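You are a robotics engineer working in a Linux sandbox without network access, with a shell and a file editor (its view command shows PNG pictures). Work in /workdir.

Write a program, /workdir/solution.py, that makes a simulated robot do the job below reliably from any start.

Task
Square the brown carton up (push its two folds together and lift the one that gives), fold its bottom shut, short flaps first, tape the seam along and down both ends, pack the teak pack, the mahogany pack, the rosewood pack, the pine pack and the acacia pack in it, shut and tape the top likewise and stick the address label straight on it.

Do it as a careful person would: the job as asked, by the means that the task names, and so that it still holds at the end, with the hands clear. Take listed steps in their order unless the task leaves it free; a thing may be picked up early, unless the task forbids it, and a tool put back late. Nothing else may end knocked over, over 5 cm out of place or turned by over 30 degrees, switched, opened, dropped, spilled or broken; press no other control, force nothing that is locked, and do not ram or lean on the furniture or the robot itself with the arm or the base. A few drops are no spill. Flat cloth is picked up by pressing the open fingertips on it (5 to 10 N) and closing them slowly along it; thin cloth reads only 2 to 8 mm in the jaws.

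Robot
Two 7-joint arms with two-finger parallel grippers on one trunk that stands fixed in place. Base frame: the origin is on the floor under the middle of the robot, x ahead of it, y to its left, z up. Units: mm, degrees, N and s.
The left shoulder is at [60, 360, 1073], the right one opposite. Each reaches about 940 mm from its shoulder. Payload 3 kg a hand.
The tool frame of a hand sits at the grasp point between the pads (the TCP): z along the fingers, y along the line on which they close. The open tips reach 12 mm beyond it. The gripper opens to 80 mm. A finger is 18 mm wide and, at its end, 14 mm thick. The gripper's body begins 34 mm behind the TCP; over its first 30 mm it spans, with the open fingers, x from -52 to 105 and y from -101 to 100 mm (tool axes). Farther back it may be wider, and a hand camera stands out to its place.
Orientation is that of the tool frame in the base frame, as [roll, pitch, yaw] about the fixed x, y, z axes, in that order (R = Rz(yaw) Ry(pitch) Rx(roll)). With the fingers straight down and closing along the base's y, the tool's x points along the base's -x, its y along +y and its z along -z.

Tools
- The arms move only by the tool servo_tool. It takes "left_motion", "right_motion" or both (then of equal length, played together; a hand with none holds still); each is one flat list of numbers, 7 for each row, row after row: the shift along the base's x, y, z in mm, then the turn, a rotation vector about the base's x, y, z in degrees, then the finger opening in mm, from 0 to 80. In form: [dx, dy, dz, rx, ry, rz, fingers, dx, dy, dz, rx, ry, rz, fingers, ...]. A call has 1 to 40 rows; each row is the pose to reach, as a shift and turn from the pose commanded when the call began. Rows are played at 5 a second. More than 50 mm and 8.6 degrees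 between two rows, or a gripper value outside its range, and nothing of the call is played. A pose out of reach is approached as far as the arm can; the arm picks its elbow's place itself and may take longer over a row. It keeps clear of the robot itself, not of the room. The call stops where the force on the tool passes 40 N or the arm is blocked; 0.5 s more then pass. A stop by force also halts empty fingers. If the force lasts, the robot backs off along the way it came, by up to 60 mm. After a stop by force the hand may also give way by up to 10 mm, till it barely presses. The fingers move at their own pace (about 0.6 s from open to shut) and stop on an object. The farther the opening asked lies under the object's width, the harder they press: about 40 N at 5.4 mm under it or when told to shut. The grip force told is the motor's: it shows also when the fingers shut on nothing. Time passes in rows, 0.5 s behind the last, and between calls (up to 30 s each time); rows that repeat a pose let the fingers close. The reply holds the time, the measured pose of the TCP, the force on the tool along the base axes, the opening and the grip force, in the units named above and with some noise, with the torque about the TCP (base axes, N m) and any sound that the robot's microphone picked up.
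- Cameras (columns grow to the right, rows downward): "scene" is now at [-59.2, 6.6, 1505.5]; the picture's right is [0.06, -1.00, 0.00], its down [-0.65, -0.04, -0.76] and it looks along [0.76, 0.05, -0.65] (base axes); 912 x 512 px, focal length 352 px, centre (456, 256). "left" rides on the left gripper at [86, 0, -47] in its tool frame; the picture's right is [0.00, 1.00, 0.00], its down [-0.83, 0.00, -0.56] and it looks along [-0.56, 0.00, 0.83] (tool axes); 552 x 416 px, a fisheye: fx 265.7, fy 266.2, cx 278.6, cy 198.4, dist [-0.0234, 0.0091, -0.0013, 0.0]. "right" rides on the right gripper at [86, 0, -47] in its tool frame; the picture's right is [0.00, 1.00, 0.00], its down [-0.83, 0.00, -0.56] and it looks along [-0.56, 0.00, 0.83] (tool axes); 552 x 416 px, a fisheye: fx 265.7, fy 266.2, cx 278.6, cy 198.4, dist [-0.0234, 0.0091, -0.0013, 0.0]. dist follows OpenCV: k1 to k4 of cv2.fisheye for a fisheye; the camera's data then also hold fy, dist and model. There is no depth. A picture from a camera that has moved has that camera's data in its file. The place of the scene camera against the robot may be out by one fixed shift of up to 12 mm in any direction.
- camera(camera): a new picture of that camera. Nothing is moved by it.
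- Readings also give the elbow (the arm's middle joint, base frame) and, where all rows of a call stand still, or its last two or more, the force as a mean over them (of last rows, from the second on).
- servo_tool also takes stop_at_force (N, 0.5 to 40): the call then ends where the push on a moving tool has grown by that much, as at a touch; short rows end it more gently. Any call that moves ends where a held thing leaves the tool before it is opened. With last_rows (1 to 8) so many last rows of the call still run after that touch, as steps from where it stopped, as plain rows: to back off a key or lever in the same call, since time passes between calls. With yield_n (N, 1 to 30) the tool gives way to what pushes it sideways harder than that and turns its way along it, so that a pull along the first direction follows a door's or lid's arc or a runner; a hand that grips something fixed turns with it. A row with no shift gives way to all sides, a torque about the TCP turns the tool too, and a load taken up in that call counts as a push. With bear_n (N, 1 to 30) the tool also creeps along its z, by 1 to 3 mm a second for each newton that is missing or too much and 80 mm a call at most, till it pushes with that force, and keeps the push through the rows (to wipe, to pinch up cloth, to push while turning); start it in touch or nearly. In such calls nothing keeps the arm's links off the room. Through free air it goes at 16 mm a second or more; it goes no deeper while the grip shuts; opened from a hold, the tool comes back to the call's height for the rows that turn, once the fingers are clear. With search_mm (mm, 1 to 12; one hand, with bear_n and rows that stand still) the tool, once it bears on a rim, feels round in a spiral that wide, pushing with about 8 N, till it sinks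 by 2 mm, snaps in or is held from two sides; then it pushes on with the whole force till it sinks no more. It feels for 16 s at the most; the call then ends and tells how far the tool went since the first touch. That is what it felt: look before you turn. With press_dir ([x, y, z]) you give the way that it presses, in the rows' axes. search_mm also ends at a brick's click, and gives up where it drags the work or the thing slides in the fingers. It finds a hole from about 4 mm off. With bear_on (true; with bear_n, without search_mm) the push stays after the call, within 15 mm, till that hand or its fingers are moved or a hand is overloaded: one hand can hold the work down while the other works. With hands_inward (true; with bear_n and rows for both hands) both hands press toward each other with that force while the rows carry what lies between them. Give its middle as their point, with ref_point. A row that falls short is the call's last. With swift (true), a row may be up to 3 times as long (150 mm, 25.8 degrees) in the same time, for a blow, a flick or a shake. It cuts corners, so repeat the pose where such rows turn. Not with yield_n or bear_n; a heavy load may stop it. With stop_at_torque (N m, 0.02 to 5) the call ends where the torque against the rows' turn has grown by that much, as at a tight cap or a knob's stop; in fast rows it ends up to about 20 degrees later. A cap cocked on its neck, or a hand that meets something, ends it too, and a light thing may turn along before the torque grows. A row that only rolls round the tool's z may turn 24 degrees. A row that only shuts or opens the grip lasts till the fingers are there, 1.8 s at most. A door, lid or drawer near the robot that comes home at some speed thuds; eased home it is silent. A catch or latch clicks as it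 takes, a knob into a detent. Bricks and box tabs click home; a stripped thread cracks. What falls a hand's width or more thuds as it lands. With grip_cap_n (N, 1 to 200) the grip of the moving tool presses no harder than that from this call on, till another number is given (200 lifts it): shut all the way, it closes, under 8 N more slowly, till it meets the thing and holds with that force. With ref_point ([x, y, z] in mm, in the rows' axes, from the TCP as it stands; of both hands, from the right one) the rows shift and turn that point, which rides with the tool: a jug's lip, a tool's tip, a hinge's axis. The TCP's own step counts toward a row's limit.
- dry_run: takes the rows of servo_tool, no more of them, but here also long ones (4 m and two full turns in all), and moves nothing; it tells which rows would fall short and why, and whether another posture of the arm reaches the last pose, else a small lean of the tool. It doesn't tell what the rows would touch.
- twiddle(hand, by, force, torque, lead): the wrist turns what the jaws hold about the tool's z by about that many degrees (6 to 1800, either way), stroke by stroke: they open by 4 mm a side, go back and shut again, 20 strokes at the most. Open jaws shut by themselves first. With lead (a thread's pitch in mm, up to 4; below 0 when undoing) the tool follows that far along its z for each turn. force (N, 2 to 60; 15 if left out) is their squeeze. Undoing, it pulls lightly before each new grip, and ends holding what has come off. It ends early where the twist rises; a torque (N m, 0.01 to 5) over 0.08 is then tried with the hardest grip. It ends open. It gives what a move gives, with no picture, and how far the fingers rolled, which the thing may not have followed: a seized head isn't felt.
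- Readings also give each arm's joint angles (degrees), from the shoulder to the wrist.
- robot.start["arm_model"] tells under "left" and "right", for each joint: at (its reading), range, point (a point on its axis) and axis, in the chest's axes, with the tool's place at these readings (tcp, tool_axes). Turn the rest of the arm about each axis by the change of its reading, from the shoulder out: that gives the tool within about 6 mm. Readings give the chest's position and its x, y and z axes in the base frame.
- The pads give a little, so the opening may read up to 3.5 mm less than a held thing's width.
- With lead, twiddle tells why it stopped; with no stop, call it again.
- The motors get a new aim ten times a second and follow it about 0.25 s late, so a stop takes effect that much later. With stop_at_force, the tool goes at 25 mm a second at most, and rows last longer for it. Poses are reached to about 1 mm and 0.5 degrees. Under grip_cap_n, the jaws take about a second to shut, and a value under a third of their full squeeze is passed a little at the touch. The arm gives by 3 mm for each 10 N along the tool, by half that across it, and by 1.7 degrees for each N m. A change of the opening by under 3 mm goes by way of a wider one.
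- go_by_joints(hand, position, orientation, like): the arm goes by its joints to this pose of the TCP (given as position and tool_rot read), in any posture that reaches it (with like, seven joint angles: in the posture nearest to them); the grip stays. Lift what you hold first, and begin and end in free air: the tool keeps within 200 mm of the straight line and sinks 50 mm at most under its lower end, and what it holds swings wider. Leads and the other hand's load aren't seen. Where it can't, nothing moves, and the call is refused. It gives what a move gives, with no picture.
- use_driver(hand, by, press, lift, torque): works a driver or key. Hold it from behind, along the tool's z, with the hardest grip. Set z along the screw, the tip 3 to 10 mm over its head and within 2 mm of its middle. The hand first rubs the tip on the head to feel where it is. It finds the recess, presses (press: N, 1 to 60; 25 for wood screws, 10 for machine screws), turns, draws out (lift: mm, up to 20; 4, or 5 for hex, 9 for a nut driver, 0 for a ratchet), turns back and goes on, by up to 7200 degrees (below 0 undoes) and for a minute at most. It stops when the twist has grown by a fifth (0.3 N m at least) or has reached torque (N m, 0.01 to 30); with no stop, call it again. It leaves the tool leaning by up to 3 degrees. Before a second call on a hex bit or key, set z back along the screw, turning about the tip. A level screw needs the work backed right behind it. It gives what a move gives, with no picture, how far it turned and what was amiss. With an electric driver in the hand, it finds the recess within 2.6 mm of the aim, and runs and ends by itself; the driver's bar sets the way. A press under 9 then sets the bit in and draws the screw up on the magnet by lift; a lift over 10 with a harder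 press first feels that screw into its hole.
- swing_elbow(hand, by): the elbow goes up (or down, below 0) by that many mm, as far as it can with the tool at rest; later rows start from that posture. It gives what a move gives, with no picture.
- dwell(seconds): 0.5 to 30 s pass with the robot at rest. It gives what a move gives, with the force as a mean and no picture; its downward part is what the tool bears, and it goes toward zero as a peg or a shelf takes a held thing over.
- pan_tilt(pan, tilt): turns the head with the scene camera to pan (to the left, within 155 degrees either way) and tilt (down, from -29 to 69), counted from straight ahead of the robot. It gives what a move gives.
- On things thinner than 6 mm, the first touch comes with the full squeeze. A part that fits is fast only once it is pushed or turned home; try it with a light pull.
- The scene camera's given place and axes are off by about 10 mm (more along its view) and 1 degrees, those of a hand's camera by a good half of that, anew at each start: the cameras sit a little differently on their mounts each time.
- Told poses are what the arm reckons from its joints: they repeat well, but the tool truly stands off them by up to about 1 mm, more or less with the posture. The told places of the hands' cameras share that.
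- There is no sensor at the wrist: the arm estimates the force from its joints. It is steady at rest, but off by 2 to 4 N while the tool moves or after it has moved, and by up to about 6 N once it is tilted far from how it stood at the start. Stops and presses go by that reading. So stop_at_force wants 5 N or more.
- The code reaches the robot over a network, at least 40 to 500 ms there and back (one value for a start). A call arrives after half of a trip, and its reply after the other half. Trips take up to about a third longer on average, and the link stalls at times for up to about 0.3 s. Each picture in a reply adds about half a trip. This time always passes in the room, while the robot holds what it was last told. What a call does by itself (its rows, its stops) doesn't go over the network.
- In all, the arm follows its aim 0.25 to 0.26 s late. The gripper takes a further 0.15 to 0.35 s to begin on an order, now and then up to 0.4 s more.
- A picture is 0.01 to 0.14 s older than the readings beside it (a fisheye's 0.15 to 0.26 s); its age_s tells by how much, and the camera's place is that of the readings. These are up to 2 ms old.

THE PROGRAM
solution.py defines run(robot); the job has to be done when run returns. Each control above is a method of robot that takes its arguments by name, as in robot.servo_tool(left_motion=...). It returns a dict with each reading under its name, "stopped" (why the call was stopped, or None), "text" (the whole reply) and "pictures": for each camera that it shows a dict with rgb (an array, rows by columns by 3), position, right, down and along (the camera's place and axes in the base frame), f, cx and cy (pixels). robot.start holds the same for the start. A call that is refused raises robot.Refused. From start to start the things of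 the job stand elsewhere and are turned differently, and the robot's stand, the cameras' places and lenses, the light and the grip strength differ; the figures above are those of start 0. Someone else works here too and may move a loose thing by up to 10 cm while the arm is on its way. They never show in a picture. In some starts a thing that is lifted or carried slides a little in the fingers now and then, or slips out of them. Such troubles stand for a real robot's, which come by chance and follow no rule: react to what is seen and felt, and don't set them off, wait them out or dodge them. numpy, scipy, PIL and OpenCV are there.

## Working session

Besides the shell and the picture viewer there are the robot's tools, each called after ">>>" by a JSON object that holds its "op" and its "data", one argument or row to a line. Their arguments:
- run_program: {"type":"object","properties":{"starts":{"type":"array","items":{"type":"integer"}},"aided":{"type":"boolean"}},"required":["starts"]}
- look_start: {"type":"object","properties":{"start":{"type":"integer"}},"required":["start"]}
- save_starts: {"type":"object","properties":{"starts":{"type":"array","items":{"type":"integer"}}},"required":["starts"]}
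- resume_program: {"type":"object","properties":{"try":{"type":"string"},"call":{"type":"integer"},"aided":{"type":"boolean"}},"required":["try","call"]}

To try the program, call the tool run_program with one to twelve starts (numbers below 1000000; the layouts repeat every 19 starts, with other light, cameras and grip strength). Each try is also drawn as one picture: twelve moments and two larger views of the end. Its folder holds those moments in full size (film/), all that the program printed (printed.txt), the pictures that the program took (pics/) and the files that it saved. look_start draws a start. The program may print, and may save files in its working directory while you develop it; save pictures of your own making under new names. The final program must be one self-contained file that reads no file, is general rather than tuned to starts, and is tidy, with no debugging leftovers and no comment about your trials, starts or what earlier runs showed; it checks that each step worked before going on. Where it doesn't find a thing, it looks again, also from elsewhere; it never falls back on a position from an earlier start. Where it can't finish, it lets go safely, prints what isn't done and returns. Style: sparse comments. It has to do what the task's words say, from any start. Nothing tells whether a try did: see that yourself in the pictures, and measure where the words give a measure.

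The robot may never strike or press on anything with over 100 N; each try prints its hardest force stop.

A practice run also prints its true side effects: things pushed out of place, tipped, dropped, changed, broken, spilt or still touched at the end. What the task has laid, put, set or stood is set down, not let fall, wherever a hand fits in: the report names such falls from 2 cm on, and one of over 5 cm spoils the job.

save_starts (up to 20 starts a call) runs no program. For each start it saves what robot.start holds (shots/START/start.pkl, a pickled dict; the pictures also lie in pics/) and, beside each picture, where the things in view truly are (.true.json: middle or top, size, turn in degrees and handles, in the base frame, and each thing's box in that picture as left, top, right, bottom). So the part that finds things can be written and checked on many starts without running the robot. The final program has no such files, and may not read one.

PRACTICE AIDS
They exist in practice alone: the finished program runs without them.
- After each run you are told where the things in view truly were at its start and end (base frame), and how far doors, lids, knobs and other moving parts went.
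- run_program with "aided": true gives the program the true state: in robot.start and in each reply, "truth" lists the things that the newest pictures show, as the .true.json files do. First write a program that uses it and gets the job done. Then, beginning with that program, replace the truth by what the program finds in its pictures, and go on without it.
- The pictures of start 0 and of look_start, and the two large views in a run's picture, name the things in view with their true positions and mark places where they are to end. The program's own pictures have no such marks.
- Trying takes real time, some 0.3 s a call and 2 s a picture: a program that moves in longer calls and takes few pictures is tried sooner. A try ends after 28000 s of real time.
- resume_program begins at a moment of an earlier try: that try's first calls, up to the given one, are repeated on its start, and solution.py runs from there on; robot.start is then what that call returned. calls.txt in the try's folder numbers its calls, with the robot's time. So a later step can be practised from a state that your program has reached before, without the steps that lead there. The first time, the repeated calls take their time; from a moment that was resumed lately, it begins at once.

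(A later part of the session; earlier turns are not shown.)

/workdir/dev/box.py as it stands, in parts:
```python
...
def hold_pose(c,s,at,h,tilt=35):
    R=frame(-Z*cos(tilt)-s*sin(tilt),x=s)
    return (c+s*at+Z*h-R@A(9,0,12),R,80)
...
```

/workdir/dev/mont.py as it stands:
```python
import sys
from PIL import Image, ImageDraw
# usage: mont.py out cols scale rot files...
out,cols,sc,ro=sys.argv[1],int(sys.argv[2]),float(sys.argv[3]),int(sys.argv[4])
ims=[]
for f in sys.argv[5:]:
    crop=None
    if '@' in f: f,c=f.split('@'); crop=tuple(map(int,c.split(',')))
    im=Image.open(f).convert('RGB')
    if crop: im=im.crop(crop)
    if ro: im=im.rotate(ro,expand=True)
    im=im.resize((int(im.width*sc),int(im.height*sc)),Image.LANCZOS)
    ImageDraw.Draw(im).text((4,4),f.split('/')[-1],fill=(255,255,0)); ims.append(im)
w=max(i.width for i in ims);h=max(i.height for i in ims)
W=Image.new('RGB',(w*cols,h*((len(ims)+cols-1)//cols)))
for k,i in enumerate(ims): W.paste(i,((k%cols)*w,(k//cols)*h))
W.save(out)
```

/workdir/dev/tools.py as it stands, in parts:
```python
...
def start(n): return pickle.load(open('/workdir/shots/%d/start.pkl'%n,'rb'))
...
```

```bash
cd /workdir/dev; cat lib0.py; for f in e11 e12 e13 e15 e18 e22 e23; do echo "## $f"; cat $f.py; done; cat last2.sh pp.sh; ls /workdir /workdir/shots /workdir/runs
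```

```text
import numpy as np, cv2, pickle, json
from scipy.spatial.transform import Rotation as Rot, Slerp
np.set_printoptions(precision=1, suppress=True, linewidth=200)
A = lambda *v: np.array(v, float)
def unit(v):
    v = np.asarray(v, float); return v / np.linalg.norm(v)
def rot(axis, deg):
    return Rot.from_rotvec(unit(axis) * np.radians(deg)).as_matrix()
def frame(z, y=None, x=None):
    z = unit(z)
    if y is not None:
        y = np.asarray(y, float); y = unit(y - z * (y @ z)); x = np.cross(y, z)
    else:
        x = np.asarray(x, float); x = unit(x - z * (x @ z)); y = np.cross(z, x)
    return np.column_stack([x, y, z])
X, Y, Z = np.eye(3)
DOWN = frame(-Z, y=Y)
def rpy(R):
    return Rot.from_matrix(R).as_euler('xyz', degrees=True)
def angle(Ra, Rb):
    return np.degrees(Rot.from_matrix(Rb @ Ra.T).magnitude())

class Bot:
    def __init__(s, robot):
        s.r = robot; s.last = robot.start; s.p = {}; s.R = {}; s.g = {}; s.n = 0
        for h in ('left', 'right'):
            s.sync(h); s.g[h] = float(np.clip(s.last[h + '_finger_gap'], 0, 80))
            if s.last[h + '_grip_force'] > 8: s.g[h] = 0.
    def pos(s, h): return np.array(s.last[h + '_position'], float)
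    def ori(s, h): return Rot.from_euler('xyz', s.last[h + '_tool_rot'], degrees=True).as_matrix()
    def force(s, h): return np.array(s.last[h + '_contact_force'], float)
    def gap(s, h): return s.last[h + '_finger_gap']
    def joints(s, h): return np.array(s.last[h + '_joint angles'], float)
    def sync(s, h): s.p[h] = s.pos(h); s.R[h] = s.ori(h)
    def take(s, rep):
        s.last = {**s.last, **rep}; return rep
    def play(s, paths, **kw):
        n = max(len(v) for v in paths.values())
        paths = {h: list(v) + [v[-1]] * (n - len(v)) for h, v in paths.items()}
        for i in range(0, n, 40):
            args = {}
            for h, v in paths.items():
                rows = []
                for p, R, g in v[i:i + 40]:
                    rows += list(p - s.p[h]) + list(Rot.from_matrix(R @ s.R[h].T).as_rotvec(degrees=True)) + [g]
                args[h + '_motion'] = [float(x) for x in rows]
            rep = s.take(s.r.servo_tool(**args, **kw))
            for h, v in paths.items():
                s.p[h], s.R[h], s.g[h] = v[i:i + 40][-1]
                if rep['stopped'] or 'bear_n' in kw or 'yield_n' in kw: s.sync(h)
            if rep['stopped']:
                print('  stopped:', rep['stopped']); return rep
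            off = [h for h in paths if np.linalg.norm(s.pos(h) - s.p[h]) > 30 or angle(s.ori(h), s.R[h]) > 8]
            if off:
                print('  fell short', off, rep['text'][-300:])
                for h in paths: s.sync(h)
                rep['stopped'] = 'short'; return rep
        return rep
    def seg(s, a, b, n):
        sl = Slerp([0, 1], Rot.from_matrix([a[1], b[1]]))
        return [(a[0] + (b[0] - a[0]) * t, sl(t).as_matrix(), b[2]) for t in np.arange(1, n + 1) / n]
    def go(s, left=None, right=None, step=40., turn=8., hold=0, **kw):
        way = {h: (w if isinstance(w, list) else [w]) for h, w in (('left', left), ('right', right)) if w is not None}
        cur = {h: (s.p[h], s.R[h], s.g[h]) for h in way}; paths = {h: [] for h in way}
        for k in range(max(len(w) for w in way.values())):
            nxt = {}
            for h, w in way.items():
                t = tuple(w[min(k, len(w) - 1)]) + (None, None)
                nxt[h] = tuple(c if v is None else v for v, c in zip(t[:3], cur[h]))
            n = max(max(1, int(np.ceil(max(np.linalg.norm(nxt[h][0] - cur[h][0]) / step, angle(cur[h][1], nxt[h][1]) / turn) - 1e-6))) for h in way)
            for h in way: paths[h] += s.seg(cur[h], nxt[h], n)
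            cur = nxt
        for h in way: paths[h] += [paths[h][-1]] * hold
        return s.play(paths, **kw)
    def mv(s, h, p=None, R=None, g=None, **kw):
        return s.go(**{h: (p, R, g)}, **kw)
    def show(s, tag='', hands='lr', q=False):
        print(tag, 't=%.1f' % s.last['time'])
        for h in ('left', 'right'):
            if h[0] in hands: print('   ', h[0], s.pos(h), 'err', s.pos(h) - s.p[h], '%.1f' % angle(s.ori(h), s.R[h]), 'F', s.force(h), 'gap', s.gap(h), s.last[h + '_grip_force'], s.joints(h).round().astype(int) if q else '')
        t = [l for l in s.last['text'].split('\n') if ':' not in l or l.split(':')[0] not in s.last or 'sound' in l]
        if t: print('    ', t)
    def snap(s, cam, name=None):
        rep = s.take(s.r.camera(camera=cam)); pic = rep['pictures'][cam]
        if name:
            pickle.dump({**pic, 'truth': rep.get('truth')}, open(name + '.pkl', 'wb'))
            cv2.imwrite(name + '.png', pic['rgb'][:, :, ::-1])
        return pic
    def look(s, h, eye, at, up=Z):
        along = unit(at - eye); right = unit(np.cross(along, up)); down = np.cross(along, right)
        C = np.column_stack([right, down, along])
        Ct = np.column_stack([A(0, 1, 0), A(-.8269, 0, -.5623), A(-.5623, 0, .8269)])
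        R = C @ Ct.T
        return eye - R @ A(86, 0, -47), R

class Cam:
    def __init__(s, pic):
        s.rgb = pic['rgb']; s.o = np.array(pic['position'], float)
        s.R = np.column_stack([pic['right'], pic['down'], pic['along']])
        s.f = A(pic['f'], pic.get('fy', pic['f'])); s.c = A(pic['cx'], pic['cy'])
        s.k = np.array(pic['dist']) if pic.get('model') == 'fisheye' else None
    def bend(s, t):
        return t * (1 + sum(k * t ** (2 * i + 2) for i, k in enumerate(s.k)))
    def px(s, P):
        q = (np.asarray(P, float) - s.o) @ s.R
        if s.k is None: return q[..., :2] / np.maximum(q[..., 2:], 1e-6) * s.f + s.c
        r = np.linalg.norm(q[..., :2], axis=-1, keepdims=True) + 1e-9
        return q[..., :2] / r * s.bend(np.arctan2(r, q[..., 2:])) * s.f + s.c
    def ray(s, uv):
        m = (np.asarray(uv, float) - s.c) / s.f
        r = np.linalg.norm(m, axis=-1, keepdims=True) + 1e-9
        if s.k is None: t = np.arctan(r)
        else:
            t = r.copy()
            for _ in range(8): t += r - s.bend(t)
        return np.concatenate([m / r * np.sin(t), np.cos(t)], -1) @ s.R.T
    def on(s, uv, p, n=Z):
        d = s.ray(uv); return s.o + d * (((p - s.o) @ n) / (d @ n))[..., None]
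    def flat(s, o, u, v, ur, vr, res=1.):
        a, b = np.meshgrid(np.arange(ur[0], ur[1], res), np.arange(vr[0], vr[1], res))
        m = s.px(o + a[..., None] * u + b[..., None] * v).astype(np.float32)
        return cv2.remap(s.rgb, m[..., 0], m[..., 1], cv2.INTER_LINEAR)

def tell(rep):
    out = []
    for t in rep.get('truth') or []:
        n = t['name'].replace('brown carton', 'C')
        if 'now' in t: out.append('%s %.0f' % (n[2:].replace(' flap', '').replace('bottom', 'B').replace('top', 'T'), t['now']))
        elif n == 'C': out.append('C %s yaw %s tilt %s' % (t['centre'], t['yaw'], t['tilt']))
        elif n == 'C inside': out.append('in %s %s' % (t['top'], t['yaw']))
        elif 'gun' in n: out.append('gun %s %s %s' % (t['centre'], t['yaw'], t['tilt']))
    print('    T:', '; '.join(sorted(out)))
## e11
def run(robot):
    b=Bot(robot)
    c=A(679,-98,923); e=rot(Z,5)@Y
    def both(P,**k): b.go(left=[flap_pose(c,e,121.5,*p) for p in P],right=[flap_pose(c,-e,121.5,*p) for p in P],**k)
    b.go(left=shifted(b.aim['left'],e*40+Z*30),right=shifted(b.aim['right'],-e*40+Z*30))
    both([(-50,70),(-25,56)]); b.show('ready'); b.snap('scene','a'); tell(b)
    both([arc(t) for t in range(0,46,5)],hold=1); b.show(45); b.snap('scene','b'); tell(b)
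    both([arc(t) for t in range(50,91,5)],hold=1); b.show(90); b.snap('scene','c'); tell(b)
    for top in (90,110,125,135):
        both([arc(t) for t in range(90,top+1,5)],hold=1); b.show(top); b.snap('scene'); tell(b)
        both([(45,0),(42,20),(35,50)],step=10,hold=1); b.snap('scene','r%d'%top); tell(b)
## e12
def run(robot):
    b=Bot(robot)
    c=A(679,-98,923); e=rot(Z,5)@Y
    def both(P,**k): b.go(left=[flap_pose(c,e,121.5,*p) for p in P],right=[flap_pose(c,-e,121.5,*p) for p in P],**k)
    dn=[(42,20),(45,0),(45,-29)]; rel=[(45,0),(42,35)]
    for s in (30,30):
        both(dn,step=15,hold=1); b.robot.dwell(seconds=s); b.snap('scene'); tell(b)
        both(rel,step=15,hold=1); b.snap('scene'); tell(b)
## e13
def run(robot):
    b=Bot(robot)
    c=A(679,-97,926.5); e=rot(Z,5)@Y; f=rot(Z,5)@X
    b.go(left=[up(b.aim['left'],70),(A(560,250,1080),DOWN)],right=[up(b.aim['right'],70),(A(600,-330,1080),DOWN)])
    P=(c-f*87+Z*68,frame(-Z,x=e),40)
    b.go(left=[up(P,60),P]); b.grip('left',0); b.show('pinch','l')
    P=(P[0]+Z,P[1],0); tgt=A(665,-90,926.5)
    b.go(left=[turned(P,c,rot(Z,-95*t),(tgt-c)*t) for t in np.linspace(0,1,20)],hold=1); b.show('yawed','l'); b.snap('scene','a'); tell(b)
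    b.grip('left',40); b.mv('left',up(b.aim['left'],50)); b.snap('scene','b'); tell(b)
    c,yaw=boxpose(b); c[2]=926.5; n=heading(yaw-90); n*=np.sign(n[1]); print(c,n)
    def both(P,**k): return b.go(left=[long_pose(c,n,*p) for p in P],right=[long_pose(c,-n,*p) for p in P],**k)
    both([(0,130,-50),(0,58,-25),(0,58,-5)]); b.show('ready')
    for a,z in ((0,15),(20,25),(30,30),(35,60),(65,90)):
        why=both([(t,58,1) for t in range(a,z+1,5)],hold=1); b.show(z); b.snap('scene','l%d'%z); tell(b)
        if why: return
    both([(90,58,6)],hold=2); b.show('press'); b.snap('scene'); tell(b)
    both([(t,58,-3) for t in range(85,29,-8)]+[(30,130,-40)]); b.snap('scene','r'); tell(b)
## e15
def run(robot):
    b=Bot(robot)
    c=A(666,-90,928.3); s=-X
    g=A(807,-302,769); u=rot(Z,20)@X; w=np.cross(u,Z)
    P=(g-u*38+w*17,frame(-Z,x=-u),60)
    b.go(left=[up(b.aim['left'],40),up(hold_pose(c,s,95,0),150)],right=[shifted(b.aim['right'],A(0,-150,40)),up(P,200)])
    b.go(left=[hold_pose(c,s,95,60)],right=[up(P,80),P]); b.grip('right',0,hold=3); b.show('grip')
    b.go(left=[hold_pose(c,s,95,-6)],right=up(P,30)[:2],step=8,hold=1); b.show('hold'); b.snap('scene','a'); tell(b); ing(b)
    far=c+X*(123.3+13)
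    b.go(right=[up(P,230)[:2],gunpose(far+X*40+Z*60,s,10),gunpose(far+X*15-Z*60,s,10)],hold=1); b.show('near'); b.snap('scene','b'); ing(b)
    b.go(right=[gunpose(far-X*3-Z*60,s,10)],step=4,hold=2); b.show('touch'); txt(b); b.snap('right','c'); ing(b)
    b.go(right=[gunpose(far-X*3-Z*5,s,10)],step=8,hold=1); b.show('up'); txt(b); b.snap('right','d'); ing(b)
    E=c+X*123.3
    b.go(right=[gunpose(E+(X*cos(a)+Z*sin(a))*10,s,10-a/4) for a in (0,20,45,70,90)]+[gunpose(E+Z*10-X*70,s,-20)],step=8,hold=1); b.show('top'); txt(b); b.snap('right','e'); b.snap('left','f'); b.snap('scene','g'); ing(b); tell(b)
## e18
def run(robot):
    b=Bot(robot)
    c=A(666,-90,928.3); s=-X
    b.aim['right']=gunpose(c+Z*10+X*20,s,-15); b.aim['left']=hold_pose(c,s,95,-6)
    c2=c+X*30
    b.go(left=[hold_pose(c,s,95,0),hold_pose(c,s,105,30),shifted(hold_pose(c,s,115,50),A(0,170,0)),shifted(side_hold(c2,Y,50),Y*80),side_hold(c2,Y,10)],step=30)
    b.go(left=side_hold(c2,Y,-6),step=6,hold=1); b.show('side'); b.snap('scene','a'); tell(b)
    E=A(541-1.75,-90,928.3)
    b.go(right=[gunpose(E+Z*10+X*5,s,-45)],step=12,hold=1); ft(b,'edge'); b.snap('scene','b'); tell(b); ing(b)
    b.go(right=[gunpose(E+(Z*cos(a)+s*sin(a))*(10-a/45),s,-45-a*30/90) for a in (0,22,45,68,90)],step=8,hold=1); ft(b,'round'); b.snap('scene'); tell(b); ing(b)
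    b.go(right=[gunpose(E+s*8-Z*65,s,-75)],step=10,hold=1); ft(b,'down'); b.snap('scene','c'); tell(b); ing(b)
    for psi in (-55,-45,-40,-35,-30,-25,-20):
        out=max(13,27.9*-cos(psi+90+69))
        b.go(right=[gunpose(E+s*(out-5)-Z*65,s,psi)],step=10,turn=4,hold=1); ft(b,psi); b.snap('scene','p%d'%-psi); ing(b)
    b.go(right=[gunpose(E+s*60-Z*65,s,psi)],step=5,hold=1); ft(b,'away'); b.snap('scene','d'); tell(b); ing(b)
## e22
def run(robot):
    b=Bot(robot)
    c=A(666,-90,928.3); s=-X
    b.aim['right']=gunpose(c+Z*10+X*20,s,-15); c2=c+X*30;b.aim['left']=side_hold(c2,Y,-6)
    E=A(541-1.75,-90,928.3)
    b.go(right=[gunpose(E+Z*9.5+X*8,s,-10)],step=15,hold=1); ft(b,'edge')
    b.go(right=[gunpose(E+Z*10.5+X*4,s,-10)]+[gunpose(E+(Z*cos(a)+s*sin(a))*(13-0),s,-10-a*70/90) for a in (20,45,70,90)]+[gunpose(E+s*13-Z*10,s,-80)],step=8,hold=1); ft(b,'round')
    for z,o in ((10,9),(20,9),(30,9),(40,9),(50,9),(60,9),(70,9)):
        b.go(right=[gunpose(E+s*o-Z*z,s,-80)],step=10,hold=1); ft(b,'down %d'%z)
    b.snap('scene','c'); tell(b); ing(b)
    for psi in (-60,-52,-47,-44,-41,-38):
        out=max(13,27.9*-cos(psi+90+69))
        b.go(right=[gunpose(E+s*(out-3)-Z*70,s,psi)],step=10,turn=4,hold=1); ft(b,psi)
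        if 'snap' in b.last['text']: break
    b.go(right=[gunpose(E+s*60-Z*70,s,psi)],step=8,hold=1); ft(b,'away')
    b.go(right=[gunpose(E+s*60-Y*200,s,-40)]); b.snap('scene','d'); tell(b); ing(b)
## e23
def run(robot):
    b=Bot(robot)
    c=A(666,-90,928.3); s=-X
    far=A(799.75,-90,928.3)
    def ft2(tag):
        r=b.take(b.robot.dwell(seconds=1.5)); print('   mean',b.force('right'),b.last['right_torque'],b.gap('right'),[l for l in b.last['text'].split('\n') if 'heard' in l])
    def ramp(f,vals,tag):
        for v in vals:
            b.go(right=[f(v)],step=4,hold=4)
            H=[l for l in b.last['text'].split('\n') if 'heard' in l]
            print(tag,v,b.force('right'),b.last['right_torque'][1],b.gap('right'),H)
            if H: break
    b.go(right=[gunpose(far+X*20+Z*10,s,-10),gunpose(far+X*10-Z*50,s,0)],hold=1)
    ramp(lambda p:gunpose(far-X*p-Z*50,s,0),[-2,2,3,4,5,6,7,8,10,12,14],'w50')
    ramp(lambda p:gunpose(far-X*12-Z*p,s,0),[50,45,40,35,30,25],'z')
    ramp(lambda p:gunpose(far-X*12-Z*p,s,0),[25,20,15,10,5],'z')
    E=far-X*13
    b.go(right=[gunpose(far+X*3-Z*5,s,0),gunpose(E+A(12,0,14),s,-5),gunpose(E+A(-5,0,15),s,-10),gunpose(E+A(-5,0,10),s,-10),gunpose(E+A(-25,0,10),s,-10)],step=10,hold=1); ft(b,'top')
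    b.go(right=[gunpose(E+A(-25,0,18),s,-10),gunpose(E+A(-50,0,18),s,35)],hold=1)
    ramp(lambda p:gunpose(E+A(-50,0,13-p),s,35),[-2,1,2,3,4,5,6,7,8,10,12,14],'p35')
    b.go(right=[gunpose(E+A(-50,0,18),s,35),gunpose(E+A(-72,0,18),s,-25)],hold=1)
    ramp(lambda p:gunpose(E+A(-72,0,13-p),s,-25),[-2,0,.5,1,1.5,2,2.5,3,4,5],'m25')
#!/bin/bash
cd /workdir; cat $(ls -d runs/*|tail -1)/printed.txt | cut -c1-${1:-200}
#!/bin/bash
# usage: pp.sh cols scale rot names...   (names may carry @crop)
cd /workdir; d=$(ls -d runs/*|tail -1); c=$1; s=$2; r=$3; shift 3; f=""
for n in "$@"; do if [[ $n == *@* ]]; then f="$f $d/${n%@*}.png@${n#*@}"; else f="$f $d/$n.png"; fi; done
python3 dev/mont.py pics/m.png $c $s $r $f
/workdir:
dev
pics
runs
shots
solution.py
start0

/workdir/runs:
002_start6
003_start6
004_start6
005_start6
006_start10
007_start10
008_start10
009_start10
010_start10
011_start10
012_start10
013_start10
014_start10
015_start10
016_start10
017_start10
018_start10
019_start10
020_start10
021_start10
022_start10
023_start10
024_start10
025_start10
026_start10
027_start10
028_start10
029_start10
030_start10
031_start10
032_start10
033_start10
034_start10
035_start10

/workdir/shots:
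0
1
10
11
12
13
14
15
16
17
18
2
3
4
5
6
7
8
9
```

View /workdir/start0/pics/000_scene.png

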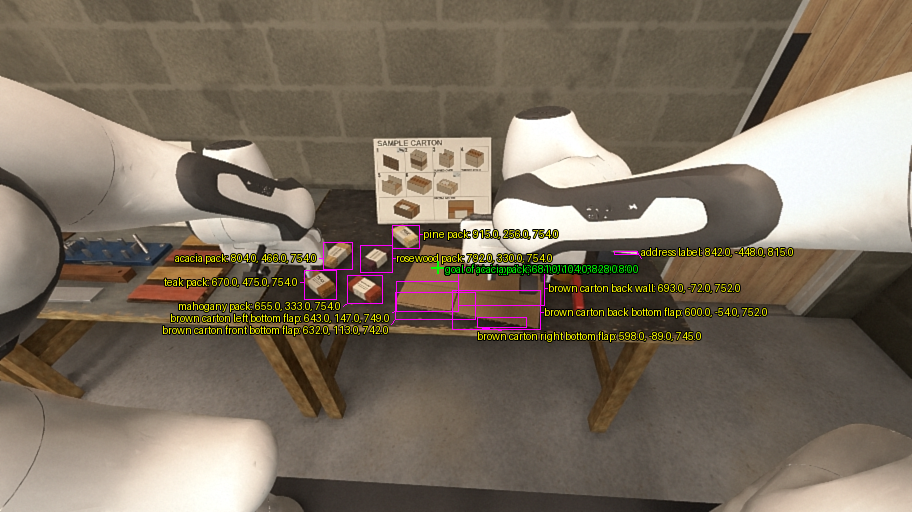

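```bash
cd /workdir; ls pics; for r in 002_start6 003_start6 004_start6 005_start6 034_start10; do echo $r; ls runs/$r runs/$r/pics 2>/dev/null| head -40; done; cat shots/10/pics/000_scene.true.json | head -c 5000
```

```text
m.png
m0.png
m2.png
002_start6
runs/002_start6:
pics

runs/002_start6/pics:
000_left.json
000_left.png
000_right.json
000_right.png
000_scene.json
000_scene.png
003_start6
runs/003_start6:
calls.txt
film
film.png
pics
printed.txt
s0.pkl
s0.png
solution.py
v0.pkl
v0.png
v1.pkl
v1.png
v2.pkl
v2.png
v3.pkl
v3.png
v4.pkl
v4.png
v5.pkl
v5.png
v6.pkl
v6.png
v7.pkl
v7.png
v8.pkl
v8.png

runs/003_start6/pics:
000_left.json
000_left.png
000_right.json
000_right.png
000_scene.json
000_scene.png
002_scene.json
002_scene.png
004_right.json
004_right.png
007_right.json
004_start6
runs/004_start6:
calls.txt
film
film.png
pics
printed.txt
solution.py
v0.pkl
v0.png
v1.pkl
v1.png
v10.pkl
v10.png
v11.pkl
v11.png
v2.pkl
v2.png
v3.pkl
v3.png
v4.pkl
v4.png
v5.pkl
v5.png
v6.pkl
v6.png
v7.pkl
v7.png
v8.pkl
v8.png
v9.pkl
v9.png

runs/004_start6/pics:
000_left.json
000_left.png
000_right.json
000_right.png
000_scene.json
000_scene.png
003_right.json
005_start6
runs/005_start6:
calls.txt
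film
film.png
h0.pkl
h0.png
h1.pkl
h1.png
h2.pkl
h2.png
h3.pkl
h3.png
h4.pkl
h4.png
h5.pkl
h5.png
pics
printed.txt
solution.py

runs/005_start6/pics:
000_left.json
000_left.png
000_right.json
000_right.png
000_scene.json
000_scene.png
002_left.json
002_left.png
005_left.json
005_left.png
008_left.json
008_left.png
010_left.json
010_left.png
012_left.json
012_left.png
013_right.json
013_right.png
034_start10
runs/034_start10:
c.pkl
c.png
calls.txt
d.pkl
d.png
film
film.png
pics
printed.txt
solution.py

runs/034_start10/pics:
170_scene.json
170_scene.png
181_scene.json
181_scene.png
191_scene.json
191_scene.png
{"time_s": 0.0, "things": [{"name": "brown carton", "centre": [659.0, 54.0, 742.0], "size": [240.0, 101.0, 4.0], "yaw": -85.0, "tilt": 0, "foot_top_z": [740.0, 743.0]}, {"name": "teak pack", "centre": [621.0, 258.0, 754.0], "size": [96.0, 46.0, 28.0], "yaw": 57.0, "tilt": 0, "foot_top_z": [740.0, 768.0], "box": [317, 285, 361, 321]}, {"name": "brown carton inside", "top": [615.0, 50.0, 828.0], "size": [228.0, 158.0], "yaw": -85.0}, {"name": "mahogany pack", "centre": [859.0, 233.0, 754.0], "size": [96.0, 46.0, 28.0], "yaw": 117.0, "tilt": 0, "foot_top_z": [740.0, 768.0], "box": [344, 225, 384, 251]}, {"name": "rosewood pack", "centre": [889.0, 369.0, 754.0], "size": [96.0, 46.0, 28.0], "yaw": 131.0, "tilt": 0, "foot_top_z": [740.0, 768.0], "box": [303, 218, 337, 247]}, {"name": "pine pack", "centre": [882.0, -46.0, 754.0], "size": [96.0, 46.0, 28.0], "yaw": 58.0, "tilt": 0, "foot_top_z": [740.0, 768.0], "box": [445, 218, 482, 245]}, {"name": "acacia pack", "centre": [605.0, 427.0, 754.0], "size": [96.0, 46.0, 28.0], "yaw": 75.0, "tilt": 0, "foot_top_z": [740.0, 768.0], "box": [240, 294, 290, 324]}, {"name": "address label", "centre": [688.0, -508.0, 815.0], "size":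 [76.0, 114.0, 0.0], "yaw": -82.0, "tilt": 0, "foot_top_z": [814.0, 816.0], "box": [632, 243, 685, 279]}, {"name": "brown carton back bottom flap", "centre": [580.0, -123.0, 752.0], "handles": [[548.0, -165.0, 752.0]], "moves": "turns", "axis": [0.08, -1.0, 0.0], "pivot": [623.0, -120.0, 752.0], "now": 0.0, "shut_open": [90.0, 0.0], "box": [449, 297, 556, 334]}, {"name": "brown carton right bottom flap", "centre": [587.0, -158.0, 745.0], "handles": [[550.0, -133.0, 744.0]], "moves": "turns", "axis": [-0.08, 1.0, -0.03], "pivot": [630.0, -154.0, 745.0], "now": -0.0, "shut_open": [90.0, 0.0], "box": [483, 327, 534, 333]}, {"name": "brown carton back wall", "centre": [673.0, -115.0, 752.0], "moves": "turns", "axis": [-1.0, -0.08, 0.0], "pivot": [683.0, -235.0, 750.0], "now": 178.0, "shut_open": [90.0, 0.0], "box": [444, 267, 548, 305]}, {"name": "brown carton back top flap", "centre": [767.0, -108.0, 752.0], "handles": [[801.0, -105.0, 752.0]], "moves": "turns", "axis": [-0.08, 1.0, 0.0], "pivot": [724.0, -111.0, 752.0], "now": 0.0, "shut_open": [90.0, 0.0], "box": [443, 246, 535, 274]}, {"name": "brown carton front bottom flap", "centre": [566.0, 46.0, 742.0], "handles": [[528.0, 82.0, 742.0]], "moves": "turns", "axis": [-0.08, 1.0, 0.0], "pivot": [609.0, 50.0, 742.0], "now": 0.0, "shut_open": [90.0, 0.0], "box": [376, 307, 481, 343]}, {"name": "brown carton left bottom flap", "centre": [567.0, 82.0, 749.0], "handles": [[534.0, 51.0, 750.0]], "moves": "turns", "axis": [0.08, -1.0, 0.03], "pivot": [610.0, 85.0, 749.0], "now": 0.0, "shut_open": [90.0, 0.0], "box": [376, 303, 450, 340]}, {"name": "brown carton left wall", "centre": [656.0, 89.0, 749.0], "moves": "turns", "axis": [-1.0, -0.08, 0.0], "pivot": [663.0, 4.0, 750.0], "now": 2.0, "shut_open": [90.0, 0.0], "box": [375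, 275, 448, 311]}, {"name": "red tape gun", "centre": [807.0, -302.0, 769.0], "size": [307.0, 125.0, 58.0], "yaw": 20.0, "tilt": 0, "foot_top_z": [740.0, 798.0], "handles": [[725.0, -350.0, 769.0]], "box": [529, 223, 603, 285]}]}
```

```bash
cd /workdir; python3 dev/mont.py pics/m.png 3 1 180 runs/003_start6/v{0,1,2,3,4,5,6,7,8}.png
```

```text
(no output)
```

View /workdir/pics/m.png

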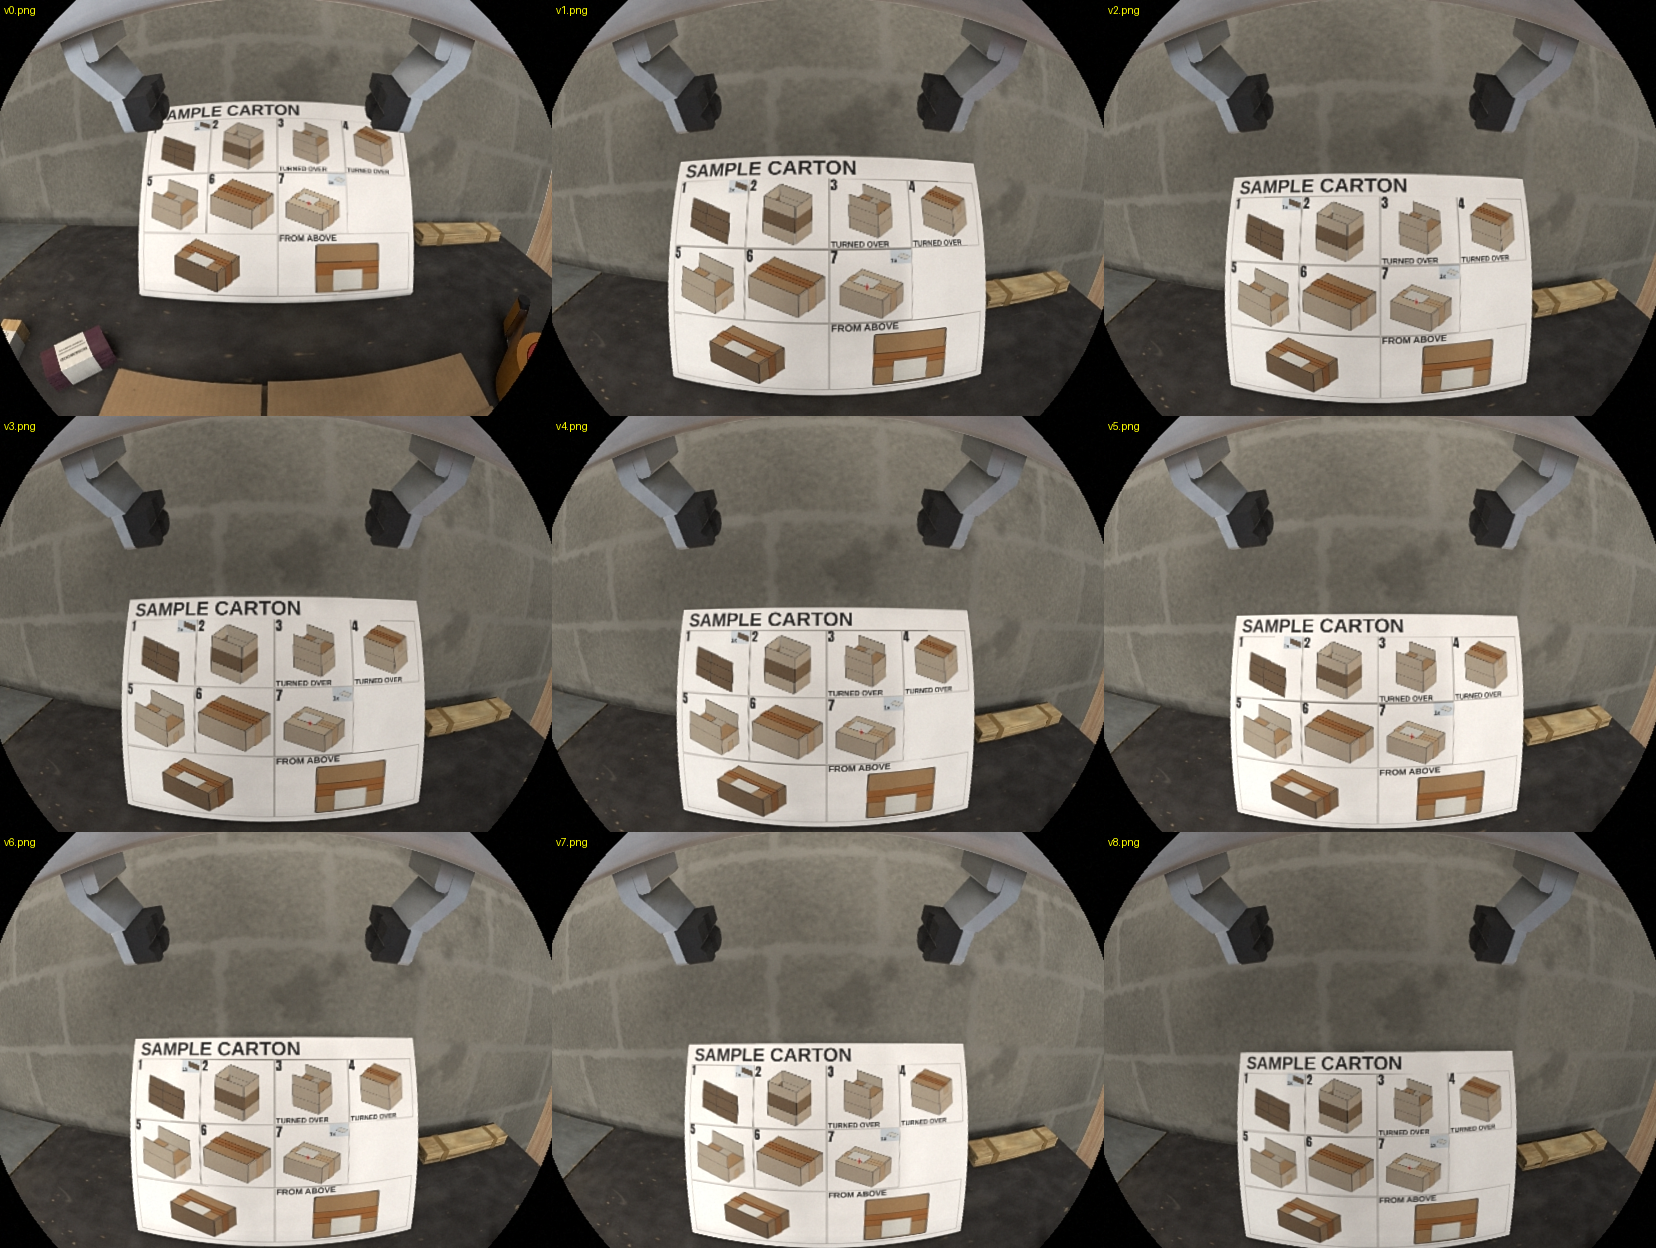

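```bash
cd /workdir; python3 dev/mont.py pics/m.png 3 1 180 runs/005_start6/h{0,1,2,3,4,5}.png; cat runs/005_start6/printed.txt | cut -c1-200 | head -30
```

```text
 t=3.4
    l [ 550.   132.4 1085. ] err [ 0.  -0.4  0.3] 0.2 F [-1.3  0.9 -0.8] gap 80.0 0.0 q [  42.   -5.  -31.  130.   64.   61. -116.]
    r [ 550.2  -50.3 1000. ] err [ 0.2 -0.3  0. ] 0.0 F [ 2.1 -2.3 -0.2] gap 80.0 0.0 q [ 23.  10.  10. 117.  -2.  53.  34.]
 t=6.6
    l [ 549.8  132.9 1084.9] err [-0.2  0.1  0.2] 0.1 F [-1.2  0.  -0.3] gap 80.0 0.1 q [  42.   -5.  -31.  130.   64.   61. -116.]
    r [ 550.   -49.8 1000.1] err [0.  0.2 0.1] 0.2 F [ 2.7 -0.2 -1.1] gap 0.0 16.3 q [ 16.  10.  17. 117.  -4.  54. -55.]
 t=12.3
    l [ 549.9  132.7 1084.9] err [-0.1 -0.1  0.2] 0.1 F [-0.9  0.3 -0.4] gap 80.0 0.0 q [  42.   -5.  -31.  130.   64.   61. -116.]
    r [549.4 -50.4 999.9] err [-0.6 -0.4 -0.1] 0.3 F [ 2.1 -0.4 -0.5] gap 80.0 0.1 q [ 55.  10. -23. 117.   5.  53. 119.]
 t=15.9
    l [ 550.    66.3 1050.8] err [0.  0.1 0. ] 0.3 F [-0.5 -0.9  0.1] gap 80.0 0.1 q [  45.    2.  -27.  129.   77.   58. -123.]
    r [549.3 -50.1 999.9] err [-0.7 -0.1 -0.1] 0.1 F [ 2.4 -1.9 -0.6] gap 0.0 16.9 q [ 55.  10. -23. 117.   5.  53. 119.]
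```

View /workdir/pics/m.png

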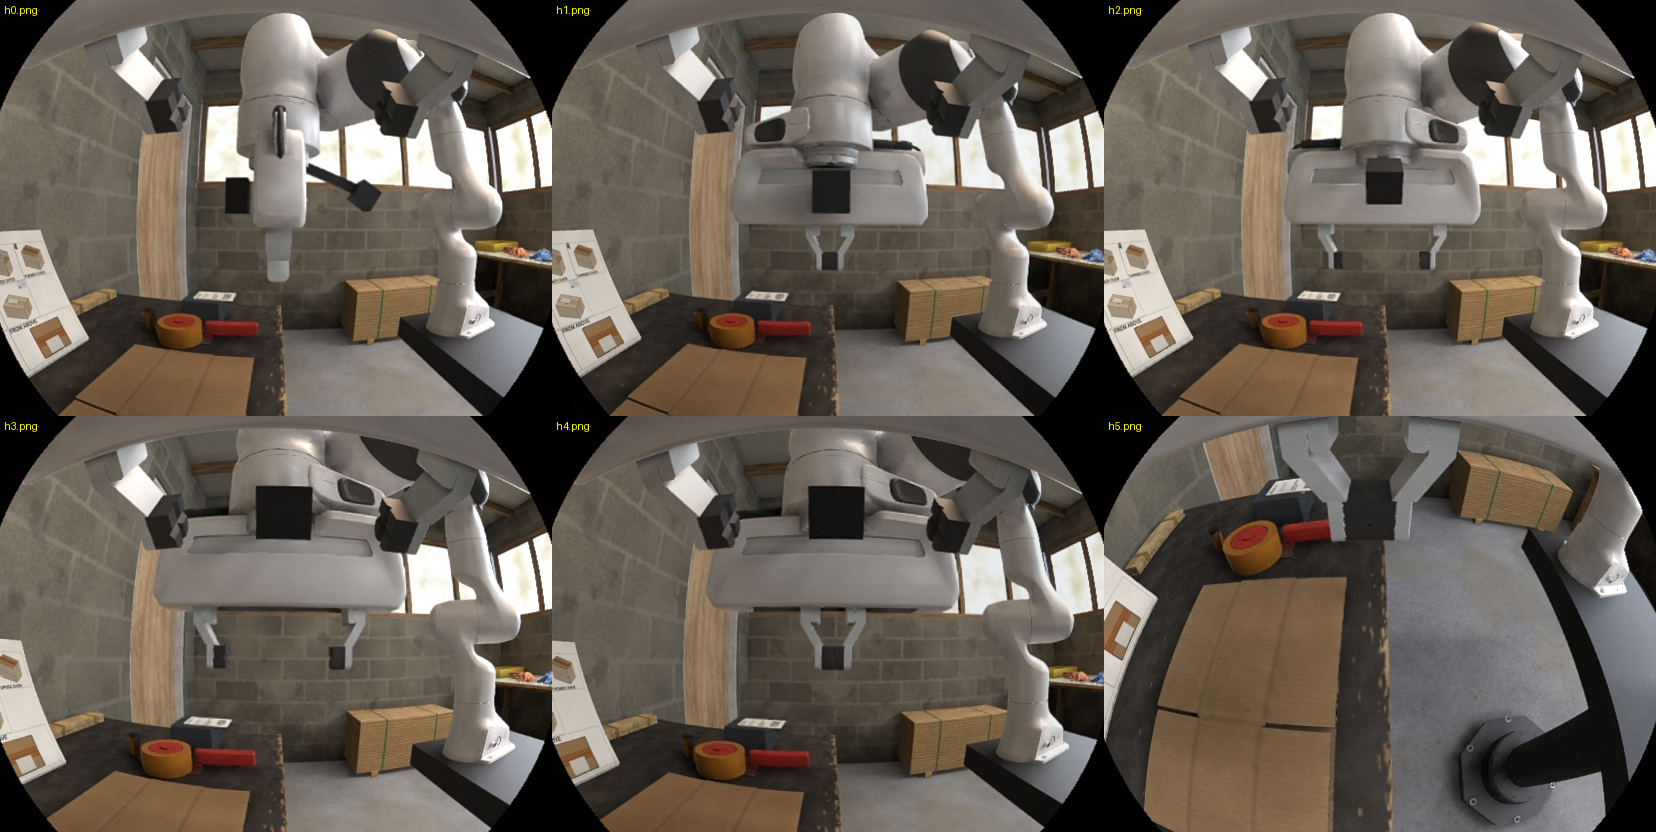

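```bash
cd /workdir
grep -h -E "^ +[lr] \[" runs/0{18,19,26,27,30}_start10/printed.txt | sed -e 's/err.*gap/ gap/' | cut -c1-150 | head -50; grep -E "down 50|round|edge" runs/034_start10/printed.txt | cut -c1-220; cd dev; python3 - <<'EOF'
from tools import *
s=start(10)
for h in ('left','right'): print(s['arm_model'][h]['range'], s['arm_model'][h]['point'])
for n in range(19):
    s=start(n); print(n, s['chest position'], np.array(s['chest axes']).round(3).tolist(), s['left_position'], s['right_position'], s['head pan, tilt'])
EOF
```

```text
    l [662.9  55.5 881. ]  gap 20.0 0.0 [ -48   89   76  110   99   13 -103] [494.  57. -54.]
    r [ 689.3 -249.   880. ]  gap 20.0 0.0 [-23  43  17 110  93  76 -63] [519.  80. -42.]
    l [666.6  41.8 880.8]  gap 19.2 0.1 [ -43   82   72  109  105   19 -103] [501.  55. -54.]
    r [ 688.5 -235.6  880.9]  gap 21.1 1.8 [-22  42  18 111  95  74 -64] [515.  79. -42.]
    l [722.6  43.9 890.1]  gap 20.0 0.2 [-18  53  43  95  55  37  58] [587.  62.  72.]
    r [ 744.9 -231.8  888.7]  gap 20.0 0.4 [-10  49   8  83  60  76  51] [624.  89.  67.]
    l [723.3  43.7 874.1]  gap 20.0 0.1 [-17  55  43  94  54  37  57] [590.  62.  71.]
    r [ 745.8 -231.6  874.9]  gap 20.0 0.2 [-10  50   9  83  60  76  50] [627.  89.  67.]
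    l [686.9 103.4 991.1]  gap 80.1 0.1 [  2  29  24  93 -13  61  35] [602.  84.  27.]
    r [ 722.2 -295.4  992.2]  gap 80.1 0.0 [ 6 24 -1 96  0 59  0] [591.  83.   0.]
    l [692.6  43.8 976.4]  gap 79.8 0.1 [  6  36  26  85 -16  62  41] [626.  85.  32.]
    r [ 717.  -235.6  976.7]  gap 79.8 0.0 [10 26  1 97  0 57  5] [590.  81.   5.]
    l [693.   30.9 940.5]  gap 80.1 0.0 [  8  39  25  85 -18  59  42] [627.  81.  32.]
    r [ 716.  -222.7  939.3]  gap 80.1 0.3 [10 29  1 98  0 53  6] [586.  77.   6.]
    l [693.   30.9 940.3]  gap 80.1 0.0 [  8  39  25  85 -18  59  42] [627.  81.  32.]
    r [ 716.  -222.8  939.2]  gap 80.1 0.0 [10 29  1 98  0 53  6] [586.  77.   6.]
    l [693.5  33.1 928.3]  gap 80.1 0.1 [  8  40  24  86 -17  58  42] [626.  80.  32.]
    r [ 716.6 -225.1  929.2]  gap 80.1 0.0 [10 30  1 98  0 52  6] [585.  76.   6.]
    l [693.3  33.5 918.5]  gap 79.8 0.0 [  8  41  25  86 -19  57  43] [625.  79.  33.]
    r [ 716.5 -226.3  917.7]  gap 79.8 0.0 [10 31  1 98  0 51  6] [584.  75.   6.]
    l [693.6  33.7 908.9]  gap 80.1 0.1 [  9  41  24  86 -18  56  42] [624.  78.  32.]
    r [ 716.5 -225.4  909.4]  gap 80.1 0.0 [10 31  2 99  0 50  6] [584.  74.   6.]
    l [ 592.6 -105.1  994.7]  gap 3.4 22.4 [ 14  38  36  83 -23  67 -31] [633.  88. -44.]
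    l [664.7  -3.5 995.2]  gap 3.4 21.9 [  -6   43   50   83  -34   70 -131] [ 631.   88. -149.]
    l [665.7  18.3 995. ]  gap 60.3 0.0 [-18  35  50 102   2  41 -68] [572.  68. -76.]
    r [ 665.6 -196.7  995.5]  gap 60.1 0.1 [   5   17    4  110   36   54 -103] [532.  74. -91.]
    l [666.6  -2.  994.6]  gap 60.3 0.6 [-15  36  48 100   1  41 -66] [581.  68. -74.]
    r [ 666.4 -176.   995. ]  gap 60.1 0.1 [   6   18    5  110   36   53 -102] [534.  73. -90.]
    l [667.1 -12.2 992. ]  gap 60.3 0.0 [-13  37  48  99   1  41 -65] [585.  68. -73.]
    r [ 666.6 -166.3  992. ]  gap 59.8 0.1 [   7   18    5  110   36   52 -101] [535.  72. -89.]
    l [666.8 -17.8 989.5]  gap 60.3 0.1 [-12  37  47  98   0  41 -65] [587.  67. -73.]
    r [ 666.2 -160.8  989.7]  gap 59.8 0.0 [   7   18    5  110   36   52 -101] [535.  72. -88.]
    l [667.3 -43.8 968. ]  gap 60.3 0.2 [ -8  41  45  96  -2  39 -63] [596.  65. -72.]
    r [ 666.5 -134.8  968.2]  gap 59.8 0.1 [   9   21    7  109   37   48 -100] [537.  68. -88.]
    l [667.1 -52.5 945.3]  gap 60.3 0.0 [ -6  43  44  95  -3  37 -62] [598.  63. -72.]
    r [ 666.3 -126.2  944.9]  gap 60.1 0.1 [   9   23    7  109   38   45 -101] [536.  66. -88.]
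    l [667.  -52.9 943.5]  gap 60.3 0.1 [ -6  44  44  95  -3  37 -62] [597.  63. -72.]
    r [ 666.7 -125.8  943.8]  gap 60.1 0.1 [   9   24    7  109   38   45 -101] [536.  66. -88.]
    l [ 571.3  -89.9 1003.8]  gap 80.1 0.1 [ 27  19  18 111 -55  36  85] [522.  50.  62.]
    r [ 777.3 -331.2  768.5]  gap 22.1 21.8 [ 12  55 -12  82  14  45 -25] [638.  68. -18.]
    l [572.  -91.  943.9]  gap 78.3 0.0 [ 28  25  17 110 -64  33  93] [519.  44.  66.]
    r [ 776.9 -331.6  798.7]  gap 22.1 21.4 [ 13  51 -13  83  14  48 -25] [634.  71. -18.]
    l [572.  -91.  943.9]  gap 78.5 0.0 [ 28  25  17 110 -64  33  93] [519.  44.  66.]
    r [ 853.  -187.  1094.6]  gap 22.1 22.0 [-1 68  6 20 49 90 55] [718. 101.  68.]
    l [572.  -91.  943.7]  gap 78.8 0.2 [ 28  25  17 110 -64  33  93] [519.  44.  66.]
    r [ 861.7  -89.6 1038.5]  gap 22.1 21.7 [-1 79 26 25 66 80 88] [719.  85. 106.]
    l [572.  -91.  943.7]  gap 78.8 0.0 [ 28  25  17 110 -64  33  93] [519.  44.  66.]
    r [ 861.8  -89.  1093.7]  gap 22.1 22.2 [-1 74 26 26 66 80 92] [719.  85. 110.]
    l [572.  -90.9 943.6]  gap 79.0 0.0 [ 28  26  17 110 -64  33  93] [519.  45.  66.]
    r [ 687.8  -88.3 1121. ]  gap 22.1 22.2 [-16  26  27 102  85  77  34] [554.  84.  54.]
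edge t=207.3 [ 548.9  -89.8 1123.7] err [0.2 0.2 3.9] 0.8 F [-2.1 -1.8 15.9] T [-0.51, -0.24, -0.27] gap 22.9 22.2 [-57   5  67 131  93  80  36] ['heard: rip, rip']
round t=215.4 [355.  -89.9 981.1] err [-0.7  0.1 -0.8] 0.6 F [-0.9 -1.6  0.1] T [-0.78, 0.35, 0.16] gap 22.1 21.9 [-60 -16  75 164 109  99 -56] []
down 50 t=220.8 [358.7 -90.2 941.3] err [-1.  -0.2 -0.6] 0.9 F [-5.9 -2.3 -2.2] T [-0.44, 0.74, -0.07] gap 22.1 21.8 [-60  18  71 160  96  71 -68] []
[[-164.0, 164.0], [-99.0, 99.0], [-164.0, 164.0], [6.0, 174.0], [-164.0, 164.0], [-33.0, 179.0], [-209.0, 119.0]] [[60.0, 360.0, 0.0], [60.0, 360.0, 0.0], [33.2, 361.0, 314.9], [115.1, 354.4, 321.9], [461.1, 327.4, 137.9], [461.1, 327.4, 137.9], [548.9, 320.6, 31.0]]
[[-164.0, 164.0], [-99.0, 99.0], [-164.0, 164.0], [6.0, 174.0], [-164.0, 164.0], [-33.0, 179.0], [-209.0, 119.0]] [[60.0, -360.0, 0.0], [60.0, -360.0, 0.0], [72.8, -356.2, 315.7], [149.5, -326.1, 312.3], [480.5, -196.0, 145.5], [480.5, -196.0, 145.5], [562.4, -163.6, 38.6]]
0 [0.0, 0.1, 1073.2] [[1.0, 0.0, 0.0], [0.0, 1.0, 0.0], [0.0, 0.0, 1.0]] [474.2, 417.3, 992.3] [405.4, -64.8, 1071.6] [3.6, 40.7]
1 [-0.0, -0.1, 1073.0] [[1.0, 0.0, 0.0], [0.0, 1.0, 0.0], [0.0, 0.0, 1.0]] [419.4, 526.8, 993.3] [607.0, -25.9, 1043.7] [9.2, 41.8]
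2 [-0.0, -0.2, 1073.1] [[1.0, 0.0, 0.0], [0.0, 1.0, 0.0], [0.0, 0.0, 1.0]] [540.3, 415.1, 1004.8] [408.5, -44.1, 1079.6] [2.2, 42.8]
3 [0.2, 0.1, 1073.0] [[1.0, 0.0, 0.0], [0.0, 1.0, 0.0], [0.0, 0.0, 1.0]] [463.0, 410.1, 1062.8] [483.8, -36.7, 1014.4] [-4.5, 43.9]
4 [0.0, 0.0, 1073.0] [[1.0, 0.0, 0.0], [0.0, 1.0, 0.0], [0.0, 0.0, 1.0]] [422.8, 330.6, 1009.0] [405.9, -61.8, 1060.8] [-4.0, 45.7]
5 [0.3, 0.0, 1073.1] [[1.0, 0.0, 0.0], [0.0, 1.0, 0.0], [0.0, 0.0, 1.0]] [504.5, 380.9, 1062.3] [409.2, -35.2, 1069.8] [-1.0, 42.7]
6 [0.1, 0.0, 1073.1] [[1.0, 0.0, 0.0], [0.0, 1.0, 0.0], [0.0, 0.0, 1.0]] [458.7, 343.9, 1014.6] [628.9, -139.7, 999.5] [-1.4, 44.6]
7 [-0.2, 0.0, 1072.8] [[1.0, 0.0, 0.0], [0.0, 1.0, 0.0], [0.0, 0.0, 1.0]] [461.0, 440.5, 998.0] [629.1, -30.2, 1025.4] [5.6, 41.2]
8 [-0.1, -0.1, 1072.9] [[1.0, 0.0, 0.0], [0.0, 1.0, 0.0], [0.0, 0.0, 1.0]] [480.3, 369.2, 1063.3] [547.1, -83.4, 984.3] [-3.4, 43.5]
9 [-0.1, 0.0, 1073.1] [[1.0, 0.0, 0.0], [0.0, 1.0, 0.0], [0.0, 0.0, 1.0]] [438.0, 322.1, 1002.1] [480.1, -72.6, 997.7] [-1.0, 42.0]
10 [-0.0, 0.0, 1072.8] [[1.0, 0.0, 0.0], [0.0, 1.0, 0.0], [0.0, 0.0, 1.0]] [549.0, 320.7, 1003.9] [562.2, -163.6, 1011.5] [-0.3, 43.2]
11 [0.1, 0.0, 1073.0] [[1.0, 0.0, 0.0], [0.0, 1.0, 0.0], [0.0, 0.0, 1.0]] [373.3, 639.4, 1007.4] [566.9, -326.5, 1081.1] [-12.2, 44.0]
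12 [0.0, -0.0, 1073.0] [[1.0, 0.0, 0.0], [0.0, 1.0, 0.0], [0.0, 0.0, 1.0]] [570.6, 383.5, 1075.9] [404.8, -66.6, 1075.7] [3.1, 42.3]
13 [0.1, 0.1, 1073.1] [[1.0, 0.0, 0.0], [0.0, 1.0, 0.0], [0.0, 0.0, 1.0]] [482.5, 478.7, 996.9] [558.9, -24.1, 1000.3] [11.4, 41.3]
14 [0.1, -0.0, 1073.0] [[1.0, 0.0, 0.0], [0.0, 1.0, 0.0], [0.0, 0.0, 1.0]] [580.4, 318.2, 1017.3] [537.4, -133.5, 1006.2] [-2.4, 42.7]
15 [0.1, 0.0, 1072.9] [[1.0, 0.0, 0.0], [0.0, 1.0, 0.0], [0.0, 0.0, 1.0]] [261.2, 728.6, 1046.8] [482.5, -51.8, 999.3] [6.4, 43.8]
16 [-0.3, -0.1, 1073.1] [[1.0, 0.0, 0.0], [0.0, 1.0, 0.0], [0.0, 0.0, 1.0]] [587.3, 341.7, 1045.0] [550.1, -154.6, 1084.7] [1.5, 42.8]
17 [0.1, -0.1, 1073.0] [[1.0, 0.0, 0.0], [0.0, 1.0, 0.0], [0.0, 0.0, 1.0]] [505.1, 324.5, 999.4] [554.0, -150.3, 995.9] [-0.1, 42.3]
18 [-0.2, 0.2, 1072.9] [[1.0, 0.0, 0.0], [0.0, 1.0, 0.0], [0.0, 0.0, 1.0]] [497.4, 387.3, 1006.9] [583.0, -115.5, 1032.4] [-7.0, 48.8]
```

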